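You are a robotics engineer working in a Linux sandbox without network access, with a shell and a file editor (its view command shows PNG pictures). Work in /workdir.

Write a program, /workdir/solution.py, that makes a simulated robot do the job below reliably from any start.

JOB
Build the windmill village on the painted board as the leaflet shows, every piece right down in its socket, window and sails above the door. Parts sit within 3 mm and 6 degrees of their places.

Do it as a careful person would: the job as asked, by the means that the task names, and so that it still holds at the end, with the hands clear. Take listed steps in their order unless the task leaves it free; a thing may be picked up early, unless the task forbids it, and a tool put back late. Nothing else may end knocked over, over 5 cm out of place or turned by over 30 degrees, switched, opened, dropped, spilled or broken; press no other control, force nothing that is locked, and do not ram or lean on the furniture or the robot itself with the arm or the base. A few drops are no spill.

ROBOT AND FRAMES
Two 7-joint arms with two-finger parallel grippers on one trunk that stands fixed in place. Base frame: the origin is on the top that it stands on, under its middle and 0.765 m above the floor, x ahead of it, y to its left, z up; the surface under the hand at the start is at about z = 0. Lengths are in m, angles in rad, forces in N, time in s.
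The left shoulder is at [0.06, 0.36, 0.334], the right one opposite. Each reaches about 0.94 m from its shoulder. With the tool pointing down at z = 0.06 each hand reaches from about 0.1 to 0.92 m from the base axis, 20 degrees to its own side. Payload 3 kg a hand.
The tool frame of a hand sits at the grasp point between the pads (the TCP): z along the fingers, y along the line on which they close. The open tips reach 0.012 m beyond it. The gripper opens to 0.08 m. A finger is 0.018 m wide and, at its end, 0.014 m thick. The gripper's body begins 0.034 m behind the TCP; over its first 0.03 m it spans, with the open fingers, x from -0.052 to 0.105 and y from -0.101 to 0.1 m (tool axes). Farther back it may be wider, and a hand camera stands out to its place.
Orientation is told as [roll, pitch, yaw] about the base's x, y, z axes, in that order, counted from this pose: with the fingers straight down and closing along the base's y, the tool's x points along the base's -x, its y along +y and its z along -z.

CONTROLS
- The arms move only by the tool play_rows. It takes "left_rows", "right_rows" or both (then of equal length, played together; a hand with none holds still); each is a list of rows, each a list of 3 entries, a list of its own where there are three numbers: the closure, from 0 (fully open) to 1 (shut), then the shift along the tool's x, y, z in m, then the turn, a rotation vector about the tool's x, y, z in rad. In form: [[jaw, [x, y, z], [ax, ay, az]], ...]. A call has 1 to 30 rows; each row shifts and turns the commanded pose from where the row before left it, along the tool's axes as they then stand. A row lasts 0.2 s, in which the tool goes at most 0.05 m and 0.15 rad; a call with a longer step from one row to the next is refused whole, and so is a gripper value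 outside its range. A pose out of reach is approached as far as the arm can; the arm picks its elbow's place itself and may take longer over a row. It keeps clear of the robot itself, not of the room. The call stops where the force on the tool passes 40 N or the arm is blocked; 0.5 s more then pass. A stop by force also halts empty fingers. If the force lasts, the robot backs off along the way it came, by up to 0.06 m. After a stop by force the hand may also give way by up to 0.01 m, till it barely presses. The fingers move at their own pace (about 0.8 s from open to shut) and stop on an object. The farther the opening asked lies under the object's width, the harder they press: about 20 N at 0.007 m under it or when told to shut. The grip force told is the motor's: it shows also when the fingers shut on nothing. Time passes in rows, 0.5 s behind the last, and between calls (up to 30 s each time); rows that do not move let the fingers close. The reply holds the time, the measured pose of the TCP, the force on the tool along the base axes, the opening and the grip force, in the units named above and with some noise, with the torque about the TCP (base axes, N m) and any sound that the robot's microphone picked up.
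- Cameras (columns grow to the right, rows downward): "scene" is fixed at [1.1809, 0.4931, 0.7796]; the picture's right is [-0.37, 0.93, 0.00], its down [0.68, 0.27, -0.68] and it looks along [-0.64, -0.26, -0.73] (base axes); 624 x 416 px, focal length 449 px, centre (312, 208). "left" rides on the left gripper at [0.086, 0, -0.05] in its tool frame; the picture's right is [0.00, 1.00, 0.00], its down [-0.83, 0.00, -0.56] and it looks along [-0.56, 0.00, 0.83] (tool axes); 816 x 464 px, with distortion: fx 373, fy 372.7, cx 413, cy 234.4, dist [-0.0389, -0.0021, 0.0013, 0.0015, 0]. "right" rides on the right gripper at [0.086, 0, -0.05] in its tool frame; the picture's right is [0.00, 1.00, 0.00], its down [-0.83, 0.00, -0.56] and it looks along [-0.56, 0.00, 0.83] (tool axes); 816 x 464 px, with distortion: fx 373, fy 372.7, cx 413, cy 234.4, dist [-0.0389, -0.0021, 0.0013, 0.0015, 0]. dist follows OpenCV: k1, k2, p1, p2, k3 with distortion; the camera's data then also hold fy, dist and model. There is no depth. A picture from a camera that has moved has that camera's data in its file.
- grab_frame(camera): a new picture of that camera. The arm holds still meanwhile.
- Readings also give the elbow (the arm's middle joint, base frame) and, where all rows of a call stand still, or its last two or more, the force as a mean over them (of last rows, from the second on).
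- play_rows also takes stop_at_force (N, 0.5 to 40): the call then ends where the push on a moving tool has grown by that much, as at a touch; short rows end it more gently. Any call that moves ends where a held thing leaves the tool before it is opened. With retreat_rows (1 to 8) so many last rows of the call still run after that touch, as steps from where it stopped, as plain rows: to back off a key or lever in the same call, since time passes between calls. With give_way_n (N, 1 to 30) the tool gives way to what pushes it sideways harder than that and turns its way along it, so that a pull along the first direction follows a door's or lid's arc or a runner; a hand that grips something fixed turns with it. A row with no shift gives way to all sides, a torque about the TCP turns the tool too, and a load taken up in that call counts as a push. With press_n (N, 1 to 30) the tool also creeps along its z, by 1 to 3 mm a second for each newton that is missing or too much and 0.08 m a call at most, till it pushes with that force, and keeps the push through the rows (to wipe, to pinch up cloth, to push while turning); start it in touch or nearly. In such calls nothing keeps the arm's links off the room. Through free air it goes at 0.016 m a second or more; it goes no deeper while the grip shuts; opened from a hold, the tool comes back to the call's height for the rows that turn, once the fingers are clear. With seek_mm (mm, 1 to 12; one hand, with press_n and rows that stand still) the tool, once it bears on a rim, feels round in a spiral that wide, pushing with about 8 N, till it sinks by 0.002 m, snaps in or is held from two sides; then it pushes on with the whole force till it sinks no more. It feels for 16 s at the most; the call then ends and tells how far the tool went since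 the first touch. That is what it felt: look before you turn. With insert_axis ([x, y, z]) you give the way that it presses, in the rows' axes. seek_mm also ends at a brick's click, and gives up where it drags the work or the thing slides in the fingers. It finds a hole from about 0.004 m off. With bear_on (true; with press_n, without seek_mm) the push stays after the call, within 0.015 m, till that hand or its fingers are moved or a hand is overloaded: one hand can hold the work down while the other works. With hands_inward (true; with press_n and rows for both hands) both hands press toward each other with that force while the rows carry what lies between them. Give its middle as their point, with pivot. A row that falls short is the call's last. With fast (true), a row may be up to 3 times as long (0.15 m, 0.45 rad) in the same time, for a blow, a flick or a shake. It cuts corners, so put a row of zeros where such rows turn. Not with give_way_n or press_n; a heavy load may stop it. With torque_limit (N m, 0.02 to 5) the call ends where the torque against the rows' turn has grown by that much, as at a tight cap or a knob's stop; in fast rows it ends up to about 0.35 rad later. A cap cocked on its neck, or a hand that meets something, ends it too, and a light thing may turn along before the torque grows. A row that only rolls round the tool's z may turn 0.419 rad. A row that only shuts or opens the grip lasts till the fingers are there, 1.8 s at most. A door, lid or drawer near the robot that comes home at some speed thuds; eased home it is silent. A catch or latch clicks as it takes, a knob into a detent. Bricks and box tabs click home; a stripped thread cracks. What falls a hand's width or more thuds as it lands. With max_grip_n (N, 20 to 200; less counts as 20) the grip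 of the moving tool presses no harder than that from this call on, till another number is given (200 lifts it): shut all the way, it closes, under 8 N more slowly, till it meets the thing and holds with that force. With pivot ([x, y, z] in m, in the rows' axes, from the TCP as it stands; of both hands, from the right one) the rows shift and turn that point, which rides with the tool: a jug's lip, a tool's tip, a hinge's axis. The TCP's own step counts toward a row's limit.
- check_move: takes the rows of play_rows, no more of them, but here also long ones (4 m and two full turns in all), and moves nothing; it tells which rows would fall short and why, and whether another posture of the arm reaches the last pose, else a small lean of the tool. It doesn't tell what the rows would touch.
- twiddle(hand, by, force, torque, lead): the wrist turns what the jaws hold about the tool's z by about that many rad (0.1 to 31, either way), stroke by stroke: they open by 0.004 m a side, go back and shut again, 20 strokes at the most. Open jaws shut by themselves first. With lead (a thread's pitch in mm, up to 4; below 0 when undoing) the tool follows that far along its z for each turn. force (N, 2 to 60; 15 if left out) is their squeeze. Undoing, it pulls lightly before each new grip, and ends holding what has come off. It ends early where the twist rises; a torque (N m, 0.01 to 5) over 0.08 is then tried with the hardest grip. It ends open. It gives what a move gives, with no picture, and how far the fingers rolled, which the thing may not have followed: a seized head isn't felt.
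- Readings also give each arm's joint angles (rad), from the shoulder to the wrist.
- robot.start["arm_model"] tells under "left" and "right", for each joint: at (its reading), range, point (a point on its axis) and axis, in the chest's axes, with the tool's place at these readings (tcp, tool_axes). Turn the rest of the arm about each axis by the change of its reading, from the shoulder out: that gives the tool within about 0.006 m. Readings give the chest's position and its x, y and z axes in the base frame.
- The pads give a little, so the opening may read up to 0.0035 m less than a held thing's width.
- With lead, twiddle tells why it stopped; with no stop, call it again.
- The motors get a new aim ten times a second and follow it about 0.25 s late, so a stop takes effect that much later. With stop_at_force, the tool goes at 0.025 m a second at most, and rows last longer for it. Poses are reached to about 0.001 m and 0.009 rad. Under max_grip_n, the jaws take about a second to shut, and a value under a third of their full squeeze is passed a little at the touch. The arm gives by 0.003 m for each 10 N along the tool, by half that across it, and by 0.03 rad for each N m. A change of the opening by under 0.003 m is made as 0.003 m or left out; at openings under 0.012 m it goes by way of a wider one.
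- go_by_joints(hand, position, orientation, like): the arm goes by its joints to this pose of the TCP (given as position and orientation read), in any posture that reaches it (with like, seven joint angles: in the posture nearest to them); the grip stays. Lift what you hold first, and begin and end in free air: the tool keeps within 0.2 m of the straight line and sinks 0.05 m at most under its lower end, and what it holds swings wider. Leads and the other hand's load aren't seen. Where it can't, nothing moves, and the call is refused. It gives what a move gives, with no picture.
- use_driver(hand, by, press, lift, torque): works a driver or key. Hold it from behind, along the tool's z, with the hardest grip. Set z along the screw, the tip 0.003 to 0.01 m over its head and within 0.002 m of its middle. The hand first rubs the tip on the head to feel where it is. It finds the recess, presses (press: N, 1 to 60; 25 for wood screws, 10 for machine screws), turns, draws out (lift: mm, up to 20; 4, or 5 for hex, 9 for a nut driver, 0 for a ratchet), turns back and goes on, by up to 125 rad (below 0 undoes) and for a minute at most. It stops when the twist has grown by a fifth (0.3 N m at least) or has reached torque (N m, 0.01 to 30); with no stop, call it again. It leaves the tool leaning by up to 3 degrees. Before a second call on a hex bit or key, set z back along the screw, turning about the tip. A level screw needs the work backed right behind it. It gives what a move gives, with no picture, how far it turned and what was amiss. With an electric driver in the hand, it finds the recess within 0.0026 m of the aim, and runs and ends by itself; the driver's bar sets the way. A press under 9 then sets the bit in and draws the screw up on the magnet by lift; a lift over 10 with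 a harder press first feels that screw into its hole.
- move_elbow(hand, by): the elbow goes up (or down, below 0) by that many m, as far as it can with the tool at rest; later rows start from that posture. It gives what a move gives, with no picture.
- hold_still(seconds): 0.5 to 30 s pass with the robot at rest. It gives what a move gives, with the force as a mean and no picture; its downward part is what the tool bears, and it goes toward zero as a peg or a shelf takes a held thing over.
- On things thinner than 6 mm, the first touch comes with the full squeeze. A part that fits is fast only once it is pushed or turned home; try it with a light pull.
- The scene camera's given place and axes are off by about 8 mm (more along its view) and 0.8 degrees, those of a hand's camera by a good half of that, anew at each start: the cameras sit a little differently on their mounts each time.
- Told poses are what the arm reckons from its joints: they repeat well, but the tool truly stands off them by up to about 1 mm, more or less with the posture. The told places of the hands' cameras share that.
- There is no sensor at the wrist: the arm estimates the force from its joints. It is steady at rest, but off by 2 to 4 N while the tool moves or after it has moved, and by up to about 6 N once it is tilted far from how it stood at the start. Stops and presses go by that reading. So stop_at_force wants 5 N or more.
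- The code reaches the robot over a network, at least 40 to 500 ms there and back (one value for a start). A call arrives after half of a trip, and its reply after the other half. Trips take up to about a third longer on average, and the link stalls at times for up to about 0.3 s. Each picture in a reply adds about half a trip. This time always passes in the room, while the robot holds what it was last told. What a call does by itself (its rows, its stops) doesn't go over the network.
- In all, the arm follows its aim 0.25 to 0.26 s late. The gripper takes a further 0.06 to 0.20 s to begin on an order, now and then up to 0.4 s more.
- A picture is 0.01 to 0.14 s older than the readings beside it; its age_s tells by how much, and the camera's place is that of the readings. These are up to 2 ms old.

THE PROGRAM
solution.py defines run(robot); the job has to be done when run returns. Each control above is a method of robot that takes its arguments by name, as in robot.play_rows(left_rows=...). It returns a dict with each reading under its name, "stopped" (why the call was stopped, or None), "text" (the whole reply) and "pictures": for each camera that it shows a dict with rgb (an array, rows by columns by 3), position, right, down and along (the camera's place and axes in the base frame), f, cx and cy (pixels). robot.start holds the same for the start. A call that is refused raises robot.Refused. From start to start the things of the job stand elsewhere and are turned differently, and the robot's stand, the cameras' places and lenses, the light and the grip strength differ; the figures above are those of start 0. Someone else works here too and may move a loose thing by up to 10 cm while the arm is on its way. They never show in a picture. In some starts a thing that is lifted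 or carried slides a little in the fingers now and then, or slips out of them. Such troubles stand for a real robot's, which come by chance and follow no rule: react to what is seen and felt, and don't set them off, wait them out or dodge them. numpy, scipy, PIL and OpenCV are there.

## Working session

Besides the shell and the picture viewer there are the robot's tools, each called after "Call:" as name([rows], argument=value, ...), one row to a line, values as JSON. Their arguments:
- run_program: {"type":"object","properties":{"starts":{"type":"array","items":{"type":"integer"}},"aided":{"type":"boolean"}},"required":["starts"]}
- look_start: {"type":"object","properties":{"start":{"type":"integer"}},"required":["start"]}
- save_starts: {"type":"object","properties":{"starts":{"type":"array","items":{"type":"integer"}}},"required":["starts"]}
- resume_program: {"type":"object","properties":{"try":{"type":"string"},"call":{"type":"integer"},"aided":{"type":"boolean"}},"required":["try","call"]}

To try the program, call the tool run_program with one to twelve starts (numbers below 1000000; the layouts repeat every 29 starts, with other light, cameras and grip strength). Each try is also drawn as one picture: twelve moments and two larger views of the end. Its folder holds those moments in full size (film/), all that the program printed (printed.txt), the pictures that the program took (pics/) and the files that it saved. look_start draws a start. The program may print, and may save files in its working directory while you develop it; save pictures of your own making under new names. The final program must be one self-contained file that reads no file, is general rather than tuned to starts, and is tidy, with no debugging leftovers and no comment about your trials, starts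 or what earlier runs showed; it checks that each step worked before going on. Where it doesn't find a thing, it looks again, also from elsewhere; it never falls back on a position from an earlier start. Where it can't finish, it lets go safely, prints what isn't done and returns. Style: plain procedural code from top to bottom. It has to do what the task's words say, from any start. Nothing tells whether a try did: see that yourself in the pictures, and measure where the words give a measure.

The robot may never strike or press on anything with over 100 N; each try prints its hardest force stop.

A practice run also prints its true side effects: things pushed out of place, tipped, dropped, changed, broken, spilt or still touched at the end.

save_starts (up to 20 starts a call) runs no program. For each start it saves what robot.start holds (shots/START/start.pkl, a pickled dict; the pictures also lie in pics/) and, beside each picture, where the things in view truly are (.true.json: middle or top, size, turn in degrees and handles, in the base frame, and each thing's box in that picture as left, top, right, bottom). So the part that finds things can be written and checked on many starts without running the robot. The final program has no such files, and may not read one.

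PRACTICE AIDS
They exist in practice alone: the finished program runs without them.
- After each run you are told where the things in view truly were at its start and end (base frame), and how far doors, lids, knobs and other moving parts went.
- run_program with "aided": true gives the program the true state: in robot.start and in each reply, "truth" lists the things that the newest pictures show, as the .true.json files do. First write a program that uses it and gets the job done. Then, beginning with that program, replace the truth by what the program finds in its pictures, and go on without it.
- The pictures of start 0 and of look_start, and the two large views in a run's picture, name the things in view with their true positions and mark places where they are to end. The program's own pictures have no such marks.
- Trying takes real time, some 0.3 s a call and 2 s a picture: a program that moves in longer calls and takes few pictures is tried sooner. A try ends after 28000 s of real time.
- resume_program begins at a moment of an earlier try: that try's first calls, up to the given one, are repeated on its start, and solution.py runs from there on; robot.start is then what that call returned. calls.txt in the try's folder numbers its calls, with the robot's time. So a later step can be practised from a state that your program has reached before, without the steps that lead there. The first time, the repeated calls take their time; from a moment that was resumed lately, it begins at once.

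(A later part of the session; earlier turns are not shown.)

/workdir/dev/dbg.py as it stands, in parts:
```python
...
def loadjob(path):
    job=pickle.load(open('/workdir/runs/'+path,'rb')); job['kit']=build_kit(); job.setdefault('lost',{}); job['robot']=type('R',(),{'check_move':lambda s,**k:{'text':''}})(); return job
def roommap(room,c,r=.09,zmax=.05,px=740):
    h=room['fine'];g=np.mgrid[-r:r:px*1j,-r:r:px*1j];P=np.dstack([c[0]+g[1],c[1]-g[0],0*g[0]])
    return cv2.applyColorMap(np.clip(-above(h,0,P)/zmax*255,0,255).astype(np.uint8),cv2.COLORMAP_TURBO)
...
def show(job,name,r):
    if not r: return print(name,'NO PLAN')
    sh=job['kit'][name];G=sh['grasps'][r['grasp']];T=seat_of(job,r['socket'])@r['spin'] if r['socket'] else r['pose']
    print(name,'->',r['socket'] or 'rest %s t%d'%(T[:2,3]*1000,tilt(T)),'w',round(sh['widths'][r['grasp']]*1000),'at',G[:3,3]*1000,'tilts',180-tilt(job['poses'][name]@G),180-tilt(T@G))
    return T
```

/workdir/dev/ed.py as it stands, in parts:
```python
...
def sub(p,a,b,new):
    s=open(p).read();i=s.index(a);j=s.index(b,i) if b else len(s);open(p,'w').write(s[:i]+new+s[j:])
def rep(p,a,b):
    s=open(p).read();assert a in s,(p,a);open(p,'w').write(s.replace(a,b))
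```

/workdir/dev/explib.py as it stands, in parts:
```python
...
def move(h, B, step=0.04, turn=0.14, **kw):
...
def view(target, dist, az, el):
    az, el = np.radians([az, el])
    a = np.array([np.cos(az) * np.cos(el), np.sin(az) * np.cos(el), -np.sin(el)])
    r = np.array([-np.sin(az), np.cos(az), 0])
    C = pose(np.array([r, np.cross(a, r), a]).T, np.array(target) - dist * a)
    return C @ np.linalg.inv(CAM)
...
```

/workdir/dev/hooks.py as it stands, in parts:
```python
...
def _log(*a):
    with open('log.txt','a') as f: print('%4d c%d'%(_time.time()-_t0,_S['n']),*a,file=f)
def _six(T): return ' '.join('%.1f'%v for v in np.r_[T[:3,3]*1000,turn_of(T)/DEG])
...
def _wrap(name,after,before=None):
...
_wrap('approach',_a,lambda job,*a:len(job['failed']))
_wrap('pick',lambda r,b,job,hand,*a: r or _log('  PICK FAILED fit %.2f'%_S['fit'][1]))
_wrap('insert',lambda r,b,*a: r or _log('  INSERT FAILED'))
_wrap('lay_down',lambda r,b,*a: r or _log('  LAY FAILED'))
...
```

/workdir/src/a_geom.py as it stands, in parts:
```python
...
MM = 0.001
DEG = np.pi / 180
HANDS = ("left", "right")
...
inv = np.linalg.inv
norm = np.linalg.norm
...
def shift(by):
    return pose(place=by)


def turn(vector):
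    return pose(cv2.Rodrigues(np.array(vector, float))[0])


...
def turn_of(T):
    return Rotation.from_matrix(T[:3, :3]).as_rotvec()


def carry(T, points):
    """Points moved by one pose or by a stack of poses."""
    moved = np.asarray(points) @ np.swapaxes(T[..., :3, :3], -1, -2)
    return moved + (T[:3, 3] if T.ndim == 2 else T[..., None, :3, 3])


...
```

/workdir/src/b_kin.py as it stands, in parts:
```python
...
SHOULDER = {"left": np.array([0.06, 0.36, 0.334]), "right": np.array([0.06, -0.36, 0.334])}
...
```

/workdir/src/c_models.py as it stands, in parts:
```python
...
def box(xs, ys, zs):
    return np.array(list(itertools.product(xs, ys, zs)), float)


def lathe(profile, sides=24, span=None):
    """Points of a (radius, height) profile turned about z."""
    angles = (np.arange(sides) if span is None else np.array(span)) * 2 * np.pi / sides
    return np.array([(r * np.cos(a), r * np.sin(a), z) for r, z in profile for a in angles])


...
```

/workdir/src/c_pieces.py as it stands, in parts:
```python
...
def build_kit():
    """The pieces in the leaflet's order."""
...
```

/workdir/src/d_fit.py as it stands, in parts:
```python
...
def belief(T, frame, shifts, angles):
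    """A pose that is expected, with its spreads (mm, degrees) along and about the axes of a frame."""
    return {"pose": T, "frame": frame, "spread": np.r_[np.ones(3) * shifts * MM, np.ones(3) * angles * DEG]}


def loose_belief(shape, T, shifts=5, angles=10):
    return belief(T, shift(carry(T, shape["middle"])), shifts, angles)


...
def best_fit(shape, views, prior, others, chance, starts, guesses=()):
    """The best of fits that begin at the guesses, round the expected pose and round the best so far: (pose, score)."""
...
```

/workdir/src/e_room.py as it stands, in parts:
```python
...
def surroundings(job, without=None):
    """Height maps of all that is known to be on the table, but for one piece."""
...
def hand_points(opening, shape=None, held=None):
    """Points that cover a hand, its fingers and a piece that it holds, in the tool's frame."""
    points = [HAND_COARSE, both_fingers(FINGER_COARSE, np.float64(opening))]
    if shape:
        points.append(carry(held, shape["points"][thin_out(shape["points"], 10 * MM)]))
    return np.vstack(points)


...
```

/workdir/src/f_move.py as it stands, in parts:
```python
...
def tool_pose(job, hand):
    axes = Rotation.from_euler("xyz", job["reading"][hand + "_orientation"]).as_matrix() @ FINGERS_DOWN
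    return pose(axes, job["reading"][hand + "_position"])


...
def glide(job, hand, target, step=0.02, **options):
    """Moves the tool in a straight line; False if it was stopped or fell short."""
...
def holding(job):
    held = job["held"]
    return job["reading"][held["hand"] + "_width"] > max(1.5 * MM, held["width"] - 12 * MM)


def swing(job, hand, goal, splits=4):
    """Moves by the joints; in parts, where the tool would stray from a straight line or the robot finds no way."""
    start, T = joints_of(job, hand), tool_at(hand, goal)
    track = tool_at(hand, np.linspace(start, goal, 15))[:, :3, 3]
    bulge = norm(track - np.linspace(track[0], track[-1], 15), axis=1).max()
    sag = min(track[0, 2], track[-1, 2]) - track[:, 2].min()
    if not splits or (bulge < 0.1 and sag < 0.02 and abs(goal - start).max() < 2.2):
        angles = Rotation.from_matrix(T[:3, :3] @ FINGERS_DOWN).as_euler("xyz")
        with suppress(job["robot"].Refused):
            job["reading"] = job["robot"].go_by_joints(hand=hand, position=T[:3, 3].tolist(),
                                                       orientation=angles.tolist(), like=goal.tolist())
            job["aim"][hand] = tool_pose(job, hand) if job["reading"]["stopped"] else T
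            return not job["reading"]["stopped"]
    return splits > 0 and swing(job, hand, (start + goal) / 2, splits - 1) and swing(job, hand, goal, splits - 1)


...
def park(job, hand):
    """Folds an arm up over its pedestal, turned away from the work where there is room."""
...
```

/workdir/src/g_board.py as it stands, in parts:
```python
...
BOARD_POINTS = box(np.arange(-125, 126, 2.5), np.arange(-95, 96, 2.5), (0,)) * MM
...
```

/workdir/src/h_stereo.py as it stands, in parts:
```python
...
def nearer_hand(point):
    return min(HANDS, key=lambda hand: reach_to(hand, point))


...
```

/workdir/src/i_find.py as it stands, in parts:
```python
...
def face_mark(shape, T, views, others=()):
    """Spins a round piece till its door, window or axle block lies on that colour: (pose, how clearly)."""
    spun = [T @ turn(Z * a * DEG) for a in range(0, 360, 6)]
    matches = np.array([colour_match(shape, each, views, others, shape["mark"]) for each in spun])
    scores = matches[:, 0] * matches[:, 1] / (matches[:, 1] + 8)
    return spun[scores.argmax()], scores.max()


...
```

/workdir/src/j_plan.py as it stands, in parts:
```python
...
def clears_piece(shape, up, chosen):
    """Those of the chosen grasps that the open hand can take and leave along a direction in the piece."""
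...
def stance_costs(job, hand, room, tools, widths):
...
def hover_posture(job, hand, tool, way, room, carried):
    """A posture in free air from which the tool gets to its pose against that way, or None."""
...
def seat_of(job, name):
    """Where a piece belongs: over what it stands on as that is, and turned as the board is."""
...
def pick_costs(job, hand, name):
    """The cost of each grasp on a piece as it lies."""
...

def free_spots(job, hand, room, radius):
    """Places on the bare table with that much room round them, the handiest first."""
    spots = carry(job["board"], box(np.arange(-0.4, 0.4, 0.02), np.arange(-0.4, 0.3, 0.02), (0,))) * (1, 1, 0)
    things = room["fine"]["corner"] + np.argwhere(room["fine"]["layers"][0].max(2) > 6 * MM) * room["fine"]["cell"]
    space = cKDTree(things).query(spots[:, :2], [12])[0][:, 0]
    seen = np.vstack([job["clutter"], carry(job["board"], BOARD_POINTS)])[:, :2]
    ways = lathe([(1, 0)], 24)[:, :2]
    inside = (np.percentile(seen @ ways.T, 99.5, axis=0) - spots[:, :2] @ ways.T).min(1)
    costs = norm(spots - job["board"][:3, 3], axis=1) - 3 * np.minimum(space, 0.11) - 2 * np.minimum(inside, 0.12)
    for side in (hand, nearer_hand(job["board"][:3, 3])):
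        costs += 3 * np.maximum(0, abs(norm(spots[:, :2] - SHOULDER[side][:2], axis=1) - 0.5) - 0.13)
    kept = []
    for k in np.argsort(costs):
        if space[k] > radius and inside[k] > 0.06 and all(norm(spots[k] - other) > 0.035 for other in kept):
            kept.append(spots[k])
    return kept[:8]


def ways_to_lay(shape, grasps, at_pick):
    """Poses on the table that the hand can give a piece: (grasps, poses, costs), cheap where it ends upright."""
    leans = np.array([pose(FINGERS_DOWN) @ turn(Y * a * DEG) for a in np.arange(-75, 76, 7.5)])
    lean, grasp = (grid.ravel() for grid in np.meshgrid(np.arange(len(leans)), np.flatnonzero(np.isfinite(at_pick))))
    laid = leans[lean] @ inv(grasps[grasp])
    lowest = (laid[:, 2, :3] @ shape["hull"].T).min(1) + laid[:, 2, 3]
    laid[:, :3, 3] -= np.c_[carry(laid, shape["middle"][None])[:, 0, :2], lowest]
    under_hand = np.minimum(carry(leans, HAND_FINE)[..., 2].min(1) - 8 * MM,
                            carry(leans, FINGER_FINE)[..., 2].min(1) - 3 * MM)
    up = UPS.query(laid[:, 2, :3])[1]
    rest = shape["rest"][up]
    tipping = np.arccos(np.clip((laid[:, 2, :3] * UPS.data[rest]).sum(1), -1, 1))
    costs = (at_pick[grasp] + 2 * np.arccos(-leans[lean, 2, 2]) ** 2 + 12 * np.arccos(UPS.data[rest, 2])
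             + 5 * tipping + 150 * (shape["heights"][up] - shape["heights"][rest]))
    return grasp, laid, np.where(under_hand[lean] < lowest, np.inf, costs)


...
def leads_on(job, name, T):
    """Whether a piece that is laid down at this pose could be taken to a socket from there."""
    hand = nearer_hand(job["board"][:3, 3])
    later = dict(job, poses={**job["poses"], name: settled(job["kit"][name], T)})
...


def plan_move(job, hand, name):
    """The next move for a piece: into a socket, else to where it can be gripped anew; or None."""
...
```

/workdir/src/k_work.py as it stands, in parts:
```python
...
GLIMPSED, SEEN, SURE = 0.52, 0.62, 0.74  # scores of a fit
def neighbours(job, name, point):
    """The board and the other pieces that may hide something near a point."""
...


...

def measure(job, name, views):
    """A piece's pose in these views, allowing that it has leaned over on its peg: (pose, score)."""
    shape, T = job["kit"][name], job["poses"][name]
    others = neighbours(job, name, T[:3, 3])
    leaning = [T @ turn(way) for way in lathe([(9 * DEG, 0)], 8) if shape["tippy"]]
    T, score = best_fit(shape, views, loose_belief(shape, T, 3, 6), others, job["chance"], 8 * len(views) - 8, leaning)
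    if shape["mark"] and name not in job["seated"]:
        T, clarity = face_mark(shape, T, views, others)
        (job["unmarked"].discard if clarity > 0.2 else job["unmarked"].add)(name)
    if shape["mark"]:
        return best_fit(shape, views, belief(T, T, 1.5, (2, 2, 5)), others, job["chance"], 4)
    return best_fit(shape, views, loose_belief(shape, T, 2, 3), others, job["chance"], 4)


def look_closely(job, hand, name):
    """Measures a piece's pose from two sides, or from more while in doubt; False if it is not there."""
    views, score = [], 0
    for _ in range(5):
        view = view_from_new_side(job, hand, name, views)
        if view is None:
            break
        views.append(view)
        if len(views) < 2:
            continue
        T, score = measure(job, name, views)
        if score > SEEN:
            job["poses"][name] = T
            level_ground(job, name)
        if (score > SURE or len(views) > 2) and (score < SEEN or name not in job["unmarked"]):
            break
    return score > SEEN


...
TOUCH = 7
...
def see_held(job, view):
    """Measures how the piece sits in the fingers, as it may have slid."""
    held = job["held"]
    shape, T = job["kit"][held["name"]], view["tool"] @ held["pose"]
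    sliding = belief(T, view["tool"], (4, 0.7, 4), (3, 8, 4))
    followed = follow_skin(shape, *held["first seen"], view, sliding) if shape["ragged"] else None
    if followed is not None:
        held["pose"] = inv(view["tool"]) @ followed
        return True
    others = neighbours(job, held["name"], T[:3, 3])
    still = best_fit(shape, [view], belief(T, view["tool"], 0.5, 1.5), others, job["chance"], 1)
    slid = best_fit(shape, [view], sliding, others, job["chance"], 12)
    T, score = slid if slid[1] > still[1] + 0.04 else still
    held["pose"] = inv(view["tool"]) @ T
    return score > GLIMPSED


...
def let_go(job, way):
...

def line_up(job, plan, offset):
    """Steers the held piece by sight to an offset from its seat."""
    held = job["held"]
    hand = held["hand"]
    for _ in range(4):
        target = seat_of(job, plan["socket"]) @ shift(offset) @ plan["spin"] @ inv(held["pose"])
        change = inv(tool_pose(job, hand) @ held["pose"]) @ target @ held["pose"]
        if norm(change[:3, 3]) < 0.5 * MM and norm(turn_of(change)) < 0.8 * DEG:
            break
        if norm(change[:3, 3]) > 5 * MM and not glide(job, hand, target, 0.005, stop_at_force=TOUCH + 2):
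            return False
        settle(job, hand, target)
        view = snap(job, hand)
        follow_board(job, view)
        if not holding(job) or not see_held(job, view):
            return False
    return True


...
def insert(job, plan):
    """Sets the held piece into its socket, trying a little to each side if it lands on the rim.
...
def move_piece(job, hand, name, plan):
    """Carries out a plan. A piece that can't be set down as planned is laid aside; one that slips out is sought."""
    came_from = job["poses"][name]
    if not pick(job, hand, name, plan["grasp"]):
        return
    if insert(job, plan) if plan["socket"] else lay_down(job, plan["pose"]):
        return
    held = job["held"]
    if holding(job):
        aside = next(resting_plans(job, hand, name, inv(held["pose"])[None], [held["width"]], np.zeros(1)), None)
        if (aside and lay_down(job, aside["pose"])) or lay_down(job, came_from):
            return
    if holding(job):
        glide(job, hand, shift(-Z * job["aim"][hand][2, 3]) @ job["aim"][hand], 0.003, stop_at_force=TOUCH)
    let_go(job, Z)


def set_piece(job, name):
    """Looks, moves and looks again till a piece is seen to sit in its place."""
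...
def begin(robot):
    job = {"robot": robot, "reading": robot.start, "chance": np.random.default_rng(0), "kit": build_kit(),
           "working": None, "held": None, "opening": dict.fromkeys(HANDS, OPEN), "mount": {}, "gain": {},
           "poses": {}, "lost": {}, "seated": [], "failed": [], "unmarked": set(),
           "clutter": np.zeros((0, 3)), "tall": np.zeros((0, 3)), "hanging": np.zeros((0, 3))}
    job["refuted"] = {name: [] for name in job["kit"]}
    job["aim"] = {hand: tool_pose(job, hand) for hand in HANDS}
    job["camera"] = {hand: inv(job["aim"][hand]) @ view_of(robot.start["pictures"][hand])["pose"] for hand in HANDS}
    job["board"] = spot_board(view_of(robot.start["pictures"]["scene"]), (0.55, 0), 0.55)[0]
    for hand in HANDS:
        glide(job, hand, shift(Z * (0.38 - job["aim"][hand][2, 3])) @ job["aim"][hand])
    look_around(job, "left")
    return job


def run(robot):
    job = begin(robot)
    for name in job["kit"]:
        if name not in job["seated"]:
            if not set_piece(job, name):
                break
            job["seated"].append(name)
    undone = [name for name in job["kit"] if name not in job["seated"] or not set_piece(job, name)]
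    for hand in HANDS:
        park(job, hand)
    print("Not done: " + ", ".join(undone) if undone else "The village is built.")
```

```bash
cd /workdir && cat > dev/t9.py <<'E'
import sys; sys.path.insert(0,'/workdir/dev')
from dbg import *
job=loadjob('020_start65/job962.pkl'); name='olive tree'; sh=job['kit'][name]
print('board',job['board'][:3,3],turn_of(job['board'])/DEG,'seat',seat_of(job,name)[:3,3],nearer_hand(job['board'][:3,3]),job['seated'])
print({k:v[:3,3].round(2).tolist() for k,v in job['poses'].items()})
room=surroundings(job,name)
for hand in HANDS:
    seat=seat_of(job,name)
    ch=clears_piece(sh,Z,np.arange(len(sh['grasps'])))
    tools=seat@sh['grasps'][ch]
    c=stance_costs(job,hand,room,tools,sh['widths'][ch]); ok=np.isfinite(c)
    til=np.arccos(-tools[:,2,2])/DEG
    for w in (.049,.008):
        k=ok&(abs(sh['widths'][ch]-w)<1e-4)
        print(hand,w,'seat tilts',np.unique(til[k].round(),return_counts=True))
    for t in (45,52.5,60,67.5,75):
        k=np.flatnonzero(ok&(abs(til-t)<1)); k=k[np.argsort(c[k])][:12]
        print(t,[hover_posture(job,hand,tools[i],Z,room,hand_points(sh['widths'][ch[i]],sh,inv(sh['grasps'][ch[i]]))) is not None for i in k])
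    pc=pick_costs(job,hand,name); g=sh['grasps'][np.isfinite(pc)]
    print('pick',np.unique((np.arccos(-g[:,2,2])/DEG*np.sign(g[:,2,0])).round(),return_counts=True))
    g=sh['grasps'][ch[ok]];print('seat signed',np.unique((np.arccos(-g[:,2,2])/DEG*np.sign(g[:,2,0])).round(),return_counts=True))
cv2.imwrite('v/a.png',roommap(room,(.5,0),.45,.15,800))
E
python3 dev/t9.py
```

```text
board [ 0.59 -0.15  0.02] [-0.02  0.11 91.72] seat [ 0.54 -0.06  0.01] right ['tower foot', 'tower top', 'mill roof', 'tall cypress', 'short cypress']
{'stone bridge': [0.85, 0.16, 0.01], 'sail cross': [0.72, 0.26, -0.0], 'tower foot': [0.55, -0.2, 0.01], 'tower top': [0.55, -0.2, 0.06], 'mill roof': [0.55, -0.2, 0.1], 'tall cypress': [0.52, -0.13, 0.01], 'stone well': [0.71, -0.44, 0.01], 'short cypress': [0.53, -0.26, 0.01], 'donkey': [0.57, 0.16, 0.02], 'olive tree': [0.4, 0.21, 0.0]}
left 0.049 seat tilts (array([ 0.,  7.,  8., 15., 22., 23., 30., 37., 38., 45., 53., 60., 68., 75.]), array([ 61,  35,  75,  98,  11,  88, 101,   5,  89,  80,  47,  27,  25,   4]))
left 0.008 seat tilts (array([], dtype=float64), array([], dtype=int64))
45 [False, False, False, False, False, False, False, False, False, False, False, False]
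52.5 [False, False, False, False, False, False, False, False, False, False, False, False]
60 [False, False, False, False, False, False, False, False, False, False, False, False]
67.5 [False, False, False, False, False, False, False, False, False, False, False, False]
75 [False, False, False, False]
pick (array([], dtype=float64), array([], dtype=int64))
seat signed (array([-53., -45., -38., -30., -23., -22., -15.,  -8.,  -7.,   0.,   7.,   8.,  15.,  22.,  23.,  30.,  38.,  45.,  52.,  53.,  60.,  68.,  75.]), array([ 7, 39, 42, 48, 47,  4, 55, 45, 15, 61, 20, 30, 43,  3, 45, 53, 52, 41,  5, 35, 27, 25,  4]))
right 0.049 seat tilts (array([ 0.,  7.,  8., 15., 22., 23., 30., 37., 38., 45., 53., 60., 68., 75.]), array([ 61,  35,  75,  98,  11,  88, 101,   5,  89,  80,  47,  35,  20,   1]))
right 0.008 seat tilts (array([], dtype=float64), array([], dtype=int64))
45 [True, True, True, True, True, True, True, True, True, True, True, True]
52.5 [True, True, True, True, True, True, True, True, True, True, True, True]
60 [True, True, True, True, True, True, True, True, True, True, True, True]
67.5 [False, False, False, False, False, True, False, True, True, False, False, False]
75 [False]
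pick (array([-105.,  -98.,  -90.,  -83.,  -75.,  -68.,  -60.,  -53.,   68.,   75.,   83.,   90.,   98.,  105.,  113.]), array([ 8,  9,  9, 10, 12, 13, 10,  2,  2,  1,  3,  7,  9,  8,  7]))
seat signed (array([-53., -45., -38., -30., -23., -22., -15.,  -8.,  -7.,   0.,   7.,   8.,  15.,  22.,  23.,  30.,  38.,  45.,  52.,  53.,  60.,  68.,  75.]), array([ 7, 39, 42, 48, 47,  4, 55, 45, 15, 61, 20, 30, 43,  3, 45, 53, 52, 41,  5, 35, 35, 20,  1]))
```

View /workdir/v/a.png

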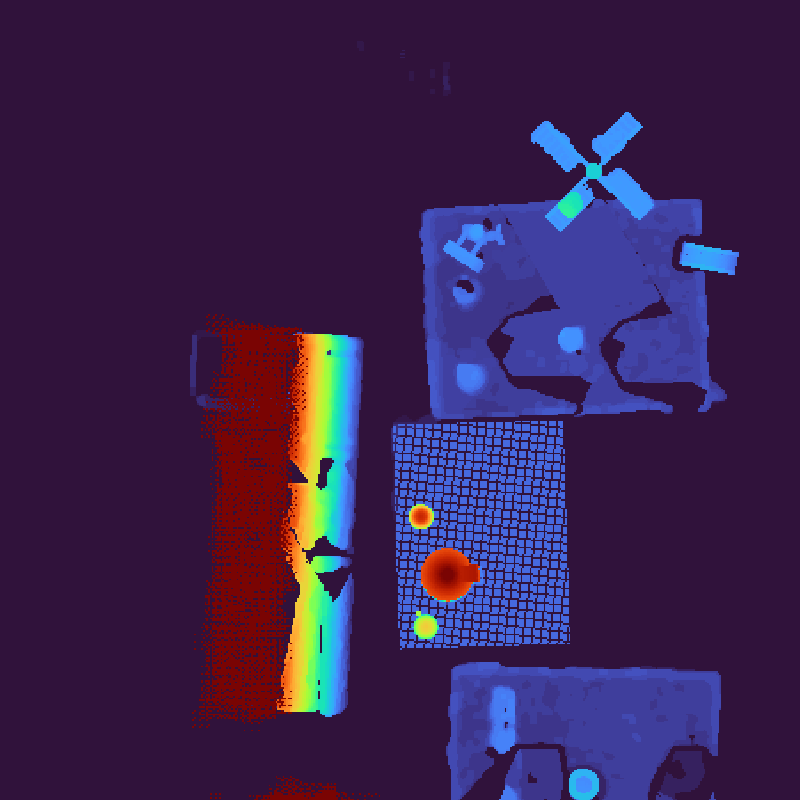

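```bash
cd /workdir && cat > /tmp/e.py <<'E'
import sys; sys.path.insert(0,'/workdir/dev')
from ed import *
sub('j_plan.py','def free_spots','def ways_to_lay','''def free_spots(job, hand, room, radius):
    """Places on the bare table with that much room round them, the handiest first."""
    spots = carry(job["board"], box(np.arange(-0.5, 0.5, 0.02), np.arange(-0.4, 0.3, 0.02), (0,))) * (1, 1, 0)
    tops = room["fine"]["layers"][0].max(2)
    space, elbow_room = (cKDTree(room["fine"]["corner"] + np.argwhere(tops > height) * room["fine"]["cell"])
                         .query(spots[:, :2], [12])[0][:, 0] for height in (6 * MM, 0.06))
    seen = np.vstack([job["clutter"], carry(job["board"], BOARD_POINTS)])[:, :2]
    ways = lathe([(1, 0)], 24)[:, :2]
    inside = (np.percentile(seen @ ways.T, 99.5, axis=0) - spots[:, :2] @ ways.T).min(1)
    costs = (norm(spots - job["board"][:3, 3], axis=1) - 3 * np.minimum(space, 0.11) - 2 * np.minimum(inside, 0.12)
             - 3 * np.minimum(elbow_room, 0.18))
    for side in (hand, nearer_hand(job["board"][:3, 3])):
        costs += 2 * np.maximum(0, abs(norm(spots[:, :2] - SHOULDER[side][:2], axis=1) - 0.5) - 0.13)
    kept = []
    for k in np.argsort(costs):
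        if space[k] > radius and inside[k] > 0.06 and all(norm(spots[k] - other) > 0.065 for other in kept):
            kept.append(spots[k])
    return kept[:8]


''')
E
cat dev/ed.py; python3 /tmp/e.py; cat > dev/t9.py <<'E'
import sys; sys.path.insert(0,'/workdir/dev')
from dbg import *
job=loadjob('020_start65/job962.pkl'); name='olive tree'; sh=job['kit'][name]
room=surroundings(job,name)
print(np.round(free_spots(job,'right',room,.05),2)[:,:2].tolist())
t=time.time();r=plan_move(job,'right',name);show(job,name,r);print(time.time()-t, leads_on(job,name,r['pose']))
E
python3 dev/t9.py
```

```text
import os
os.chdir('/workdir/src')
def sub(p,a,b,new):
    s=open(p).read();i=s.index(a);j=s.index(b,i) if b else len(s);open(p,'w').write(s[:i]+new+s[j:])
def rep(p,a,b):
    s=open(p).read();assert a in s,(p,a);open(p,'w').write(s.replace(a,b))
[[0.75, -0.23], [0.38, 0.18], [0.5, -0.33], [0.75, -0.15], [0.44, 0.14], [0.42, 0.24], [0.75, -0.07], [0.34, 0.24]]
olive tree -> rest [ 754.04 -195.55] t68 w 49 at [ 0.  0. 51.] tilts 30 30
2.173232078552246 True
```

```bash
cd /workdir && cat src/i_find.py
```

```text
# ---------------------------------------------------------------- finding the pieces in coloured points

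def attitudes(shape):
    """Directions in a piece that may point up, the likely ones first, leaving out those that look alike."""
    kept = []
    spins = turns(2, np.linspace(0, 2 * np.pi, ROUND if shape["mark"] else shape["alike"], endpoint=False))
    for k, up in enumerate([Z] + [comes_to_rest(shape, up) for up in sphere(30)] + list(sphere(150))):
        if all((spins @ up @ other).max() < np.cos((12 if k <= 30 else 22) * DEG) for other in kept):
            kept.append(up)
    return kept


def top_skin(shape, T):
    """Samples of what shows of a piece from above, and points just outside its plan, in the piece's frame."""
    points = carry(T, shape["points"])
    order = np.argsort(-points[:, 2])
    top = order[thin_out(points[order] * (1, 1, 0), 3 * MM)]
    beside = (points[top, None] + lathe([(7 * MM, 0)], 8)).reshape(-1, 3)
    beside = beside[cKDTree(points[top, :2]).query(beside[:, :2])[0] > 6.5 * MM]
    return at_most(top, 70), carry(inv(T), at_most(beside, 30))


def plan_of(cloud):
    """A cloud as seen from above: in each cell its top's colour and the span of the tops round about."""
    corner = cloud[:, :2].min(0) - 0.02
    cloud = cloud[np.argsort(cloud[:, 2])]
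    cells = ((cloud[:, :2] - corner) / (2 * MM)).astype(int)
    grid = np.full((*(cells.max(0) + 10), 4), -1, np.float32)
    grid[tuple(cells.T)] = cloud[:, 2:]
    around = np.ones((3, 3), np.uint8)
    return {"corner": corner, "high": cv2.dilate(grid[..., 0], around), "colour": np.maximum(grid[..., 1:], 0),
            "low": cv2.erode(np.where(grid[..., 0] > -1, grid[..., 0], np.float32(1)), around)}


def plan_match(plan, paints, paint, points, beside):
    """For stacks of samples on a piece and beside it, how well the plan bears them out."""
    def cells(places):
        found = ((places[..., :2] - plan["corner"]) * (0.5 / MM)).astype(np.int32)
        return tuple(np.clip(found[..., k], 0, plan["high"].shape[k] - 1) for k in (0, 1))

    at, z = cells(points), points[..., 2]
    off = np.maximum(z - plan["high"][at], plan["low"][at] - z)
    fits = np.clip(1.1 - off / (7 * MM), -0.5, 1)
    fits = np.where(plan["high"][at] > -1, np.minimum(fits, fits * (0.25 + 0.75 * paints[(*at, paint)])), 0.25)
    at = cells(beside)
    goes_on = (plan["low"][at] > np.maximum(beside[..., 2] - 5 * MM, 21 * MM)) * (0.3 + 0.7 * paints[at].max(-1))
    return fits.mean(-1) - 0.7 * goes_on.mean(-1)


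def candidates(shape, cloud, plan, chance):
    """The poses at which a piece best explains a part of the cloud, with their scores."""
    palette, paint = np.unique(shape["colours"], axis=0, return_inverse=True)
    paints = np.dstack([cv2.dilate(likeness(plan["colour"], colour) ** 0.5, np.ones((2, 2))) for colour in palette])
    raised = cloud[cloud[:, 2] > 14 * MM]
    raised = raised[thin_out(raised[:, :3], 4 * MM)]
    suits = likeness(raised[:, None, 3:], palette) > 0.1
    spins = turns(2, np.arange(0, 2 * np.pi, 10 * MM / shape["radius"]))
    found = []
    for up in attitudes(shape):
        lying = turned_up(up)
        top, beside = top_skin(shape, lying)
        samples = np.vstack([shape["points"][top], beside])
        heights = shape["points"][top] @ up - (shape["hull"] @ up).min()

        def match(poses):
            return plan_match(plan, paints, paint[top], *np.split(carry(poses, samples), [len(top)], axis=1))

        poses = []
        for k in at_most(np.argsort(-heights)[2:len(top) // 2], 3):
            floor = raised[:, 2] - heights[k]
            anchors = at_most(raised[suits[:, paint[top[k]]] & (floor > -5 * MM) & (floor < 23 * MM), :3], 300)
            stack = np.tile(np.eye(4), (len(anchors), len(spins), 1, 1))
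            stack[..., :3, :3] = spins @ lying[:3, :3]
            stack[..., :3, 3] = anchors[:, None] - stack[..., :3, :3] @ samples[k]
            poses.append(stack.reshape(-1, 4, 4))
        poses = np.vstack(poses)
        scores = match(poses)
        for _ in range(3):
            if not len(scores) or scores.max() < 0.25:
                break
            T = poses[scores.argmax()]
            scores[norm(carry(poses, shape["middle"][None])[:, 0] - carry(T, shape["middle"]), axis=1) < 0.02] = -1
            for spread in (1, 0.6, 0.3):
                nudges = np.tile(np.eye(4), (80, 1, 1))
                nudges[1:, :3, :3] = Rotation.from_rotvec(chance.normal(0, spread * 3 * MM / shape["radius"], (79, 3))).as_matrix()
                nudges[1:, :3, 3] = chance.normal(0, spread * 2 * MM, (79, 3))
                tries = T @ shift(shape["middle"]) @ nudges @ shift(-shape["middle"])
                T = tries[match(tries).argmax()]
            found.append((match(T[None])[0], T))
    return found


def face_mark(shape, T, views, others=()):
    """Spins a round piece till its door, window or axle block lies on that colour: (pose, how clearly)."""
    spun = [T @ turn(Z * a * DEG) for a in range(0, 360, 6)]
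    matches = np.array([colour_match(shape, each, views, others, shape["mark"]) for each in spun])
    scores = matches[:, 0] * matches[:, 1] / (matches[:, 1] + 8)
    return spun[scores.argmax()], scores.max()


def likelihood(shape, T):
    """A bonus for a pose in which the piece would stay, and a penalty for one under the table."""
    up = T[2, :3]
    sunk = max(0, -carry(T, shape["hull"])[:, 2].min() - 2 * MM) / (10 * MM)
    return 0.2 * (up[2] > np.cos(12 * DEG)) + 0.1 * (up @ comes_to_rest(shape, up) > np.cos(12 * DEG)) - sunk


def judge(shape, T, views):
    """Fits a guess to the views: (score, pose)."""
    T, edges = fit_edges(shape, T, views, loose_belief(shape, T, 3, 8), reaches=(7, 4, 3))
    if shape["mark"]:
        T = face_mark(shape, T, views)[0]
        T, edges = fit_edges(shape, T, views, loose_belief(shape, T, 2, 4), reaches=(3,))
    return 1.5 * edges + 0.5 * colour_match(shape, T, views)[0] + likelihood(shape, T), T


def views_on(scans, point):
    """Of each nearby scan the view that shows a point best, and further views where these are few."""
    ranked = []
    for views, _ in scans:
        showing = [view for view in views if in_sight(view, point + sphere(6) * 0.015, []).all()]
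        showing.sort(key=lambda view: -unit(point - view["pose"][:3, 3]) @ view["pose"][:3, 2])
        ranked += [(norm(point - view["pose"][:3, 3]) + 0.3 * k, view) for k, view in enumerate(showing)]
    return [view for _, view in sorted(ranked, key=lambda entry: entry[0])[:4]]


def same_pose(shape, T, other):
    return T[:3, 2] @ other[:3, 2] > 0.9 and shape["tree"].query(carry(inv(T) @ other, shape["points"][:60]))[0].max() < 6 * MM


def squared_up(shape, T):
    """The pose turned upright or onto a flat, if it is nearly so."""
    for up in (Z, comes_to_rest(shape, T[2, :3])):
        if up @ T[2, :3] > np.cos(15 * DEG):
            middle = carry(T, shape["middle"])
            return shift(middle) @ turned_up(T[:3, :3] @ up) @ shift(-middle) @ T
    return T


def on_board(job, points):
    local = carry(inv(job["board"]), points)
    return (abs(local[:, :2]) < BOARD_HALF * MM + 7 * MM).all(1) & (abs(local[:, 2] + 3 * MM) < 9 * MM)


def on_piece(shape, T, points, distance):
    return np.isfinite(shape["tree"].query(carry(inv(T), points), distance_upper_bound=distance)[0])


def on_pieces(job, points, distance):
    near = np.zeros(len(points), bool)
    for name, T in job["poses"].items():
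        near |= on_piece(job["kit"][name], T, points, distance)
    return near


def recognise(job, scans, names):
    """Finds these pieces in the scans, the surest first, and notes their poses."""
    cloud = np.vstack([points for _, points in scans])
    plan = plan_of(cloud)
    cloud = cloud[~on_board(job, cloud[:, :3]) & ~on_pieces(job, cloud[:, :3], 7 * MM)]
    guesses = []
    for name in names:
        shape, tried = job["kit"][name], []
        found = candidates(shape, cloud, plan, job["chance"])
        for score, T in sorted(found, key=lambda entry: -entry[0] - likelihood(shape, entry[1])):
            T = squared_up(shape, T)
            if len(tried) < 8 and not any(same_pose(shape, T, other) for other in tried):
                tried.append(T)
                fit, T = judge(shape, T, views_on(scans, carry(T, shape["middle"])))
                doubts = sum(same_pose(shape, T, other) for other in job["refuted"][name])
                guesses.append((score + fit - 0.3 * doubts, name, T))
    for score, name, T in sorted(guesses, key=lambda entry: -entry[0]):
        skin = carry(T, job["kit"][name]["points"][:200])
        if score > 1.8 and name not in job["poses"] and on_pieces(job, skin, 5 * MM).mean() < 0.15:
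            job["poses"][name] = T
            job["lost"].pop(name, None)


def note_clutter(job, scans):
    """Keeps the heights of all else that the scans show, in place of what was known there."""
    cloud = np.vstack([points for _, points in scans])
    cloud = cloud[~on_board(job, cloud[:, :3])]
    bare = cloud[cloud[:, 2] < 3 * MM, 3:]
    if len(bare):
        cloud[(likeness(cloud[:, 3:], np.median(bare, axis=0)) > 0.45) & (cloud[:, 2] < 25 * MM), 2] = 0
    for name, T in job["poses"].items():
        shape = job["kit"][name]
        in_holder = T[2, 2] > 0.95 and shape["tippy"]
        near = on_piece(shape, T, cloud[:, :3], 10 * MM) & (cloud[:, 2] > 30 * MM * in_holder)
        cloud[near, 2] = np.minimum(cloud[near, 2], min(10 * MM, carry(T, shape["hull"])[:, 2].min()))
    tops = relief(cloud[:, :3], 2 * MM, (0,), floor=-1)
    heights = cv2.morphologyEx(cv2.medianBlur(tops["layers"][0][..., 0].copy(), 5), cv2.MORPH_OPEN, np.ones((3, 3), np.uint8))
    cells = np.argwhere(heights > -1)
    kept = job["clutter"]
    for views, _ in scans:
        kept = kept[~in_sight(views[0], kept, []) | (norm(kept - views[0]["pose"][:3, 3], axis=1) > 0.4)]
    job["clutter"] = np.vstack([kept, np.c_[tops["corner"] + (cells + 0.5) * tops["cell"], heights[tuple(cells.T)]]])


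def lose(job, name, T):
    """Notes that a piece may no longer be at that pose."""
    job["poses"].pop(name, None)
    job["lost"][name] = T


def survey(job, spots):
    """Scans the table at these spots and finds anew what lies loose there."""
    scans = []
    for spot in sorted(spots, key=lambda spot: nearer_hand(spot) != job["working"]):
        hand = nearer_hand(spot)
        if 0.1 < reach_to(hand, spot) < 0.95 and make_ready(job, hand):
            scans.append(scan(job, hand, spot))
    scans = [found for found in scans if found and len(found[1])]
    if scans:
        for name, T in list(job["poses"].items()):
            if name not in job["seated"] and norm(spots[:, :2] - T[:2, 3], axis=1).min() < 0.13:
                lose(job, name, T)
        recognise(job, scans, [name for name in job["kit"] if name not in job["poses"]])
        note_clutter(job, scans)


def survey_round(job, place):
    survey(job, place * (1, 1, 0) + lathe([(0.06, 0)], 3))


def search(job, name):
    """Looks for a piece where it was last seen, then round the board, then farther out."""
    if name in job["lost"]:
        survey_round(job, carry(job["lost"][name], job["kit"][name]["middle"]))
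    for xs, ys in (((-0.26, 0, 0.27), (-0.22, -0.1, 0.03)), ((-0.42, -0.21, 0, 0.21, 0.42), (-0.32, -0.12, 0.08))):
        if name not in job["poses"]:
            survey(job, carry(job["board"], box(xs, ys, (0,))))
    return name in job["poses"]
```

```bash
cd /workdir && sed -n '/^def belief/,$p' src/d_fit.py
```

```text
def belief(T, frame, shifts, angles):
    """A pose that is expected, with its spreads (mm, degrees) along and about the axes of a frame."""
    return {"pose": T, "frame": frame, "spread": np.r_[np.ones(3) * shifts * MM, np.ones(3) * angles * DEG]}


def loose_belief(shape, T, shifts=5, angles=10):
    return belief(T, shift(carry(T, shape["middle"])), shifts, angles)


def departure(prior, T):
    """How far a pose lies from an expected one, in the belief's frame."""
    change = inv(prior["frame"]) @ T @ inv(prior["pose"]) @ prior["frame"]
    return np.r_[change[:3, 3], turn_of(change)]


def fit_edges(shape, T, views, prior, others=(), reaches=(10, 5, 3)):
    """Moves a shape until its outline lies on the edges in all views: (pose, share of outline found).

    With several views each may slide by a fraction of a pixel, as the told camera poses are not exact."""
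    frame, count = prior["frame"], len(views)
    slack = np.zeros(1 + 2 * count)
    stiffness = 1 / np.r_[prior["spread"], 1.5 if shape["ragged"] else 0.3, np.full(2 * count, 0.7 if count > 1 else 0.01)] ** 2
    found = [np.zeros(1)]
    for reach in reaches:
        outlines = [outline(view, shape, T, list(others), 260) for view in views]
        marks = [(k, edge_marks(views[k], *seen, T, reach)) for k, seen in enumerate(outlines) if len(seen[0]) > 12]
        if not marks:
            return T, 0.0
        for blur in np.geomspace(reach / 2, max(0.6, reach / 6), 6):
            normal = np.diag(stiffness)
            pull = -stiffness * np.r_[departure(prior, T), slack]
            found = []
            for k, mark in marks:
                view, across = mark["view"], mark["across"]
                points = carry(T, mark["points"])
                pixels, depth = project(view, points)
                now = ((pixels + slack[1 + 2 * k:3 + 2 * k] - mark["pixels"]) * across).sum(1) + slack[0] * mark["border"]
                gap = mark["offset"] - now[:, None]
                share = mark["weight"] * np.exp(-0.5 * (gap / blur) ** 2)
                share /= share.sum(1, keepdims=True) + 0.15
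                gain = np.c_[across * view["lens"][0, 0], -((pixels - view["lens"][:2, 2]) * across).sum(1)]
                gain = gain / depth[:, None] @ view["pose"][:3, :3].T @ frame[:3, :3]
                rows = np.zeros((len(points), len(pull)))
                rows[:, :3], rows[:, 3:6] = gain, np.cross(carry(inv(frame), points), gain)
                rows[:, 6], rows[:, 7 + 2 * k:9 + 2 * k] = mark["border"], across
                normal += rows.T @ (rows * share.sum(1)[:, None]) / (2.5 * blur) ** 2
                pull += rows.T @ (share * gap).sum(1) / (2.5 * blur) ** 2
                found.append((np.minimum(1, mark["weight"] / 0.25) * np.exp(-0.5 * (gap / 1.0) ** 2)).max(1))
            step = np.linalg.solve(normal, pull)
            T = frame @ motion(step) @ inv(frame) @ T
            slack += step[6:]
    return T, float(np.concatenate(found).mean())


def colour_match(shape, T, views, others=(), only=None):
    """How well the skin in sight has its paint's colour: (mean likeness, samples seen)."""
    chosen = np.arange(400) if only is None else np.flatnonzero((shape["colours"] == COLOURS[only]).all(1))[:40]
    points, normals = carry(T, shape["points"][chosen]), shape["normals"][chosen] @ T[:3, :3].T
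    scores = [np.zeros(0)]
    for view in views:
        seen = (unit(view["pose"][:3, 3] - points) * normals).sum(1) > 0.25
        seen[seen] = in_sight(view, points[seen], [(shape, T)] + list(others))
        if seen.any():
            rgb = sample(view["image"], project(view, points[seen])[0][None])[0] * view["gain"]
            scores.append(likeness(rgb, shape["colours"][chosen][seen]))
    scores = np.concatenate(scores)
    return scores.sum() / max(1, len(scores)), len(scores)


def best_fit(shape, views, prior, others, chance, starts, guesses=()):
    """The best of fits that begin at the guesses, round the expected pose and round the best so far: (pose, score)."""
    def fit(start):
        T, edges = fit_edges(shape, start, views, prior, others)
        score = 0.75 * edges + 0.25 * colour_match(shape, T, views, others)[0]
        return score - 0.004 * ((departure(prior, T) / prior["spread"]) ** 2).sum(), T, score

    fits = [fit(start) for start in (prior["pose"], *guesses)]
    for k in range(1, starts):
        nudge = prior["frame"] @ motion(chance.normal(0, prior["spread"])) @ inv(prior["frame"])
        fits.append(fit(nudge @ (prior["pose"] if k % 3 else max(fits, key=lambda each: each[0])[1])))
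    return max(fits, key=lambda each: each[0])[1:]


def find_patch(image, patch, corner, reach):
    """How far from its expected corner (column, row) an image shows a patch, or None."""
    low = np.maximum(0, np.subtract(corner, reach))
    high = np.add(corner, reach + len(patch))
    scores = cv2.matchTemplate(image[low[1]:high[1], low[0]:high[0]], patch, cv2.TM_CCOEFF_NORMED)
    _, top, _, (a, b) = cv2.minMaxLoc(scores)
    if not (0.7 < top < 1.001 and 0 < a < scores.shape[1] - 1 and 0 < b < scores.shape[0] - 1):
        return None
    before, after = np.array([scores[b, a - 1], scores[b - 1, a]]), np.array([scores[b, a + 1], scores[b + 1, a]])
    return low + (a, b) - corner + (after - before) / (2 * (2 * top - after - before) + 1e-9)


def fit_points(view, prior, places, pixels):
    """The pose that brings places on a thing to these pixels, or None if too few of them agree."""
    def moved(x):
        return prior["frame"] @ motion(x * prior["spread"]) @ inv(prior["frame"]) @ prior["pose"]

    def misses(x):
        return project(view, carry(moved(x), places))[0] - pixels

    if len(places) < 14:
        return None
    x = np.zeros(6)
    for scale in (8, 2, 0.5):
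        x = least_squares(lambda x: np.r_[misses(x).ravel(), 0.3 * x], x, loss="cauchy", f_scale=scale).x
    return moved(x) if (norm(misses(x), axis=1) < 1.2).sum() >= max(14, 0.4 * len(places)) else None


def follow_skin(shape, T, before, view, prior):
    """The pose in a view of a piece that an earlier view shows at pose T, by the pattern on its skin; or None."""
    points, normals = carry(T, shape["points"]), shape["normals"] @ T[:3, :3].T
    chosen = np.flatnonzero((unit(before["pose"][:3, 3] - points) * normals).sum(1) > 0.1)
    chosen = chosen[in_sight(before, points[chosen], [(shape, T)])]
    pixels = project(before, points[chosen])[0]
    cells = np.rint(pixels).astype(int)
    region = np.zeros(before["image"].shape[:2], np.uint8)
    region[cells[:, 1], cells[:, 0]] = 1
    region = cv2.erode(cv2.dilate(region, np.ones((11, 11))), np.ones((27, 27)), borderValue=0)
    inner = np.flatnonzero(region[cells[:, 1], cells[:, 0]])
    old, new = (cv2.GaussianBlur(grey, (0, 0), 0.8) - cv2.GaussianBlur(grey, (0, 0), 3)
                for grey in (tint(each["image"])[..., 2] for each in (before, view)))
    pairs = []
    for k in at_most(inner[thin_out(np.c_[pixels, np.zeros(len(pixels))][inner], 7)], 200):
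        column, row = cells[k] - 7
        found = find_patch(new, old[row:row + 15, column:column + 15], (column, row), 35)
        if found is not None:
            pairs.append(np.r_[shape["points"][chosen[k]], pixels[k] + found])
    return fit_points(view, prior, *np.hsplit(np.reshape(pairs, (-1, 5)), [3]))
```

```bash
cd /workdir && sed -n '/^def look_around/,/^def /p' src/h_stereo.py src/g_board.py | head -70; sed -n '/^def make_ready/,/^def /p' src/*.py
```

```text
def look_around(job, hand):
    """From high over the board, maps what stands behind and beside it."""
    unknown = box(np.arange(0.2, 1.1, 0.01), np.arange(-0.7, 0.7, 0.01), (0.27,))
    room = surroundings(dict(job, tall=unknown))
    yaw = np.arctan2(job["board"][1, 0], job["board"][0, 0]) / DEG
    clouds = []
    for azimuth, elevation in ((130, 25), (75, 15), (35, 5)):
        ways = [bearing(yaw + azimuth + a, elevation + e) for a in (-8, 0, 8) for e in (0, 7)]
        eyes = carry(job["board"], box((0, 0.1), (-0.1, 0), (0.42, 0.47)))
        cameras = np.vstack([camera_poses(eye, ways, (0,)) for eye in eyes])
        if bring_camera(job, hand, cameras, 2 * np.maximum(0, cameras[:, 2, 1]), room):
            views = cross_of_views(job, hand, room, 0.03)
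            cloud = sweep(views, [views[0]["pose"] @ shift(Z / nearness) for nearness in np.arange(0.1, 7, 0.06)])[:, :3]
            near = norm(cloud[:, :2] - job["board"][:2, 3], axis=1) < 0.65
            clouds.append(off_robot(job, hand, cloud[near & (cloud[:, 2] > 0.15)], 0.04))
    if clouds:
        note_tall_things(job, np.vstack(clouds))
    return bool(clouds)


def reach_to(hand, point):
def make_ready(job, hand):
    take_turn(job, hand)
    return hand in job["mount"] or calibrate(job, hand) or calibrate(job, hand)


# ---------------------------------------------------------------- depth from several pictures

def finger_mask(view):
```

```bash
cd /workdir && cat > /tmp/e.py <<'E'
import sys; sys.path.insert(0,'/workdir/dev')
from ed import *
sub('k_work.py','def measure','def look_closely','''def measure(job, name, views):
    """A piece's pose in these views, allowing that it has leaned over or spun on its peg: (pose, score)."""
    shape, was = job["kit"][name], job["poses"][name]
    others = neighbours(job, name, was[:3, 3])
    spins = name == "sail cross"
    guesses = [was @ turn(way) for way in lathe([(9 * DEG, 0)], 8) if shape["tippy"]]
    guesses += [was @ turn(Z * a * DEG) for a in range(-40, 41, 10) if spins]
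    prior = belief(was, was @ shift(shape["middle"]), 3, (6, 6, 25 if spins else 6))
    T = best_fit(shape, views, prior, others, job["chance"], 8 * len(views) - 8, guesses)[0]
    if shape["mark"] and name not in job["seated"]:
        T, clarity = face_mark(shape, T, views, others)
        (job["unmarked"].discard if clarity > 0.2 else job["unmarked"].add)(name)
    prior = belief(T, T, 1.5, (2, 2, 5)) if shape["mark"] else loose_belief(shape, T, 2, 3)
    moved = best_fit(shape, views, prior, others, job["chance"], 4)
    if name not in job["seated"]:
        return moved
    still = best_fit(shape, views, loose_belief(shape, was, 0.5, 0.7), others, job["chance"], 2)
    return moved if moved[1] > still[1] + 0.03 else still


''')
rep('k_work.py','''    T, score = slid if slid[1] > still[1] + 0.04 else still
''','''    if slid[1] < SEEN:
        swung = best_fit(shape, [view], belief(T, view["tool"], (7, 1, 7), (5, 22, 8)), others, job["chance"], 30)
        slid = swung if swung[1] > slid[1] + 0.06 else slid
    T, score = slid if slid[1] > still[1] + 0.04 else still
''')
rep('f_move.py','''def swing(job, hand, goal, splits=4):''','''def swing(job, hand, goal, splits=3):''')
sub('k_work.py','def run(robot):',None,'''def build(job):
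    """Sets the pieces in order, then checks them all till a round needs no move. Gives those that are not done."""
    for name in job["kit"]:
        if name not in job["seated"]:
            if not set_piece(job, name):
                break
            job["seated"].append(name)
    for _ in range(3):
        moves = job["moves"]
        undone = [name for name in job["kit"] if name not in job["seated"] or not set_piece(job, name)]
        if job["moves"] == moves:
            break
    return undone


def run(robot):
    job = begin(robot)
    try:
        undone = build(job)
    except robot.Refused as refusal:
        print("The robot refused a call:", refusal)
        undone = [name for name in job["kit"] if name not in job["seated"]]
        if job["held"]:
            put_down_here(job)
    for hand in HANDS:
        park(job, hand)
    print("Not done: " + ", ".join(undone) if undone else "The village is built.")
''')
rep('k_work.py','''    if holding(job):
        glide(job, hand, shift(-Z * job["aim"][hand][2, 3]) @ job["aim"][hand], 0.003, stop_at_force=TOUCH)
    let_go(job, Z)
''','''    put_down_here(job)
''')
rep('k_work.py','''def line_up(job''','''def put_down_here(job):
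    """Lowers the held piece till it rests on whatever is under it."""
    hand = job["held"]["hand"]
    if holding(job):
        glide(job, hand, shift(-Z * job["aim"][hand][2, 3]) @ job["aim"][hand], 0.003, stop_at_force=TOUCH)
    let_go(job, Z)


def line_up(job''')
rep('k_work.py','''    came_from = job["poses"][name]
''','''    came_from = job["poses"][name]
    job["moves"] += 1
''')
rep('k_work.py','''"seated": [], "failed": [],''','''"seated": [], "moves": 0, "failed": [],''')
rep('../dev/hooks.py',"job.setdefault('lost',{});","job.setdefault('lost',{}); job.setdefault('moves',0);")
rep('../dev/hooks.py',"_wrap('insert',","""def _a(r,b,job,hand,target,*a,**k):
    if not r and not job['reading']['stopped']: _log('   SHORT',_six(inv(target)@tool_pose(job,hand)),job['reading']['text'][-160:].replace(chr(10),' ') if 'short' in job['reading']['text'] else '')
_wrap('glide',_a)
def _a(r,b,job,hand,opening,**k):
    if opening==0: _S['grip']=r
_wrap('set_jaws',_a)
_wrap('insert',""")
rep('../dev/hooks.py',"_log('  PICK FAILED fit %.2f'%_S['fit'][1]))","_log('  PICK FAILED fit %.2f'%_S['fit'][1],'grip',_S.get('grip')),lambda *a:_S.pop('grip',0))")
E
python3 /tmp/e.py; cat > dev/t9.py <<'E'
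import sys; sys.path.insert(0,'/workdir/dev')
from dbg import *
kit=build_kit()
for name in ('sail cross','well roof','mill roof','donkey','stone bridge'):
    sh=kit[name];G=sh['grasps']
    print(name,len(G))
    base=np.floor(sh['costs']*2)/2
    for w in np.unique(sh['widths']):
        k=sh['widths']==w
        til=(np.arccos(np.clip(-G[k,2,2],-1,1))/DEG)
        print('  w',round(w*1000),'n',k.sum(),'cheapest',sh['costs'][k].min(),'hist tilt',np.histogram(til,np.arange(-1,190,20))[0],'cheap',np.histogram(til[sh['costs'][k]<1.1],np.arange(-1,190,20))[0])
E
python3 dev/t9.py
```

```text
sail cross 2972
  w 7 n 2611 cheapest 3.0 hist tilt [  0   0   0 100 720 480 446 433 336] cheap [0 0 0 0 0 0 0 0 0]
  w 16 n 361 cheapest 0.1 hist tilt [192 112  32  25   0   0   0   0   0] cheap [28 24 12 12  0  0  0  0  0]
well roof 4036
  w 6 n 612 cheapest 4.0 hist tilt [  0   0  32 120 120  80 104  76  64] cheap [0 0 0 0 0 0 0 0 0]
  w 31 n 1440 cheapest 1.5 hist tilt [110 180 160 180 180 160 140 220 100] cheap [0 0 0 0 0 0 0 0 0]
  w 58 n 1984 cheapest 0.0 hist tilt [198 252 229 277 215 199 248 208 128] cheap [50 60 40 60 60 40 60 60 40]
mill roof 3806
  w 57 n 3806 cheapest 0.0 hist tilt [358 485 316 447 449 306 517 525 323] cheap [358 485 316 447 449 306 517 525 323]
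donkey 4555
  w 19 n 960 cheapest 1.5 hist tilt [100 120  80 120 120  80 120 120  80] cheap [0 0 0 0 0 0 0 0 0]
  w 23 n 2635 cheapest 0.0 hist tilt [287 369 279 325 334 273 308 274 156] cheap [65 72 47 60 60 43 66 66 47]
  w 46 n 480 cheapest 1.0 hist tilt [50 60 40 60 60 40 60 60 40] cheap [10 12  8 12 12  8 12 12  8]
  w 49 n 480 cheapest 2.0 hist tilt [50 60 40 60 60 40 60 60 40] cheap [0 0 0 0 0 0 0 0 0]
stone bridge 3172
  w 24 n 2212 cheapest 0.0 hist tilt [210 284 228 284 245 208 244 299 180] cheap [50 60 40 60 60 40 60 60 40]
  w 60 n 960 cheapest 1.0 hist tilt [100 120  80 120 120  80 120 120  80] cheap [20 24 16 24 24 16 24 24 16]
```

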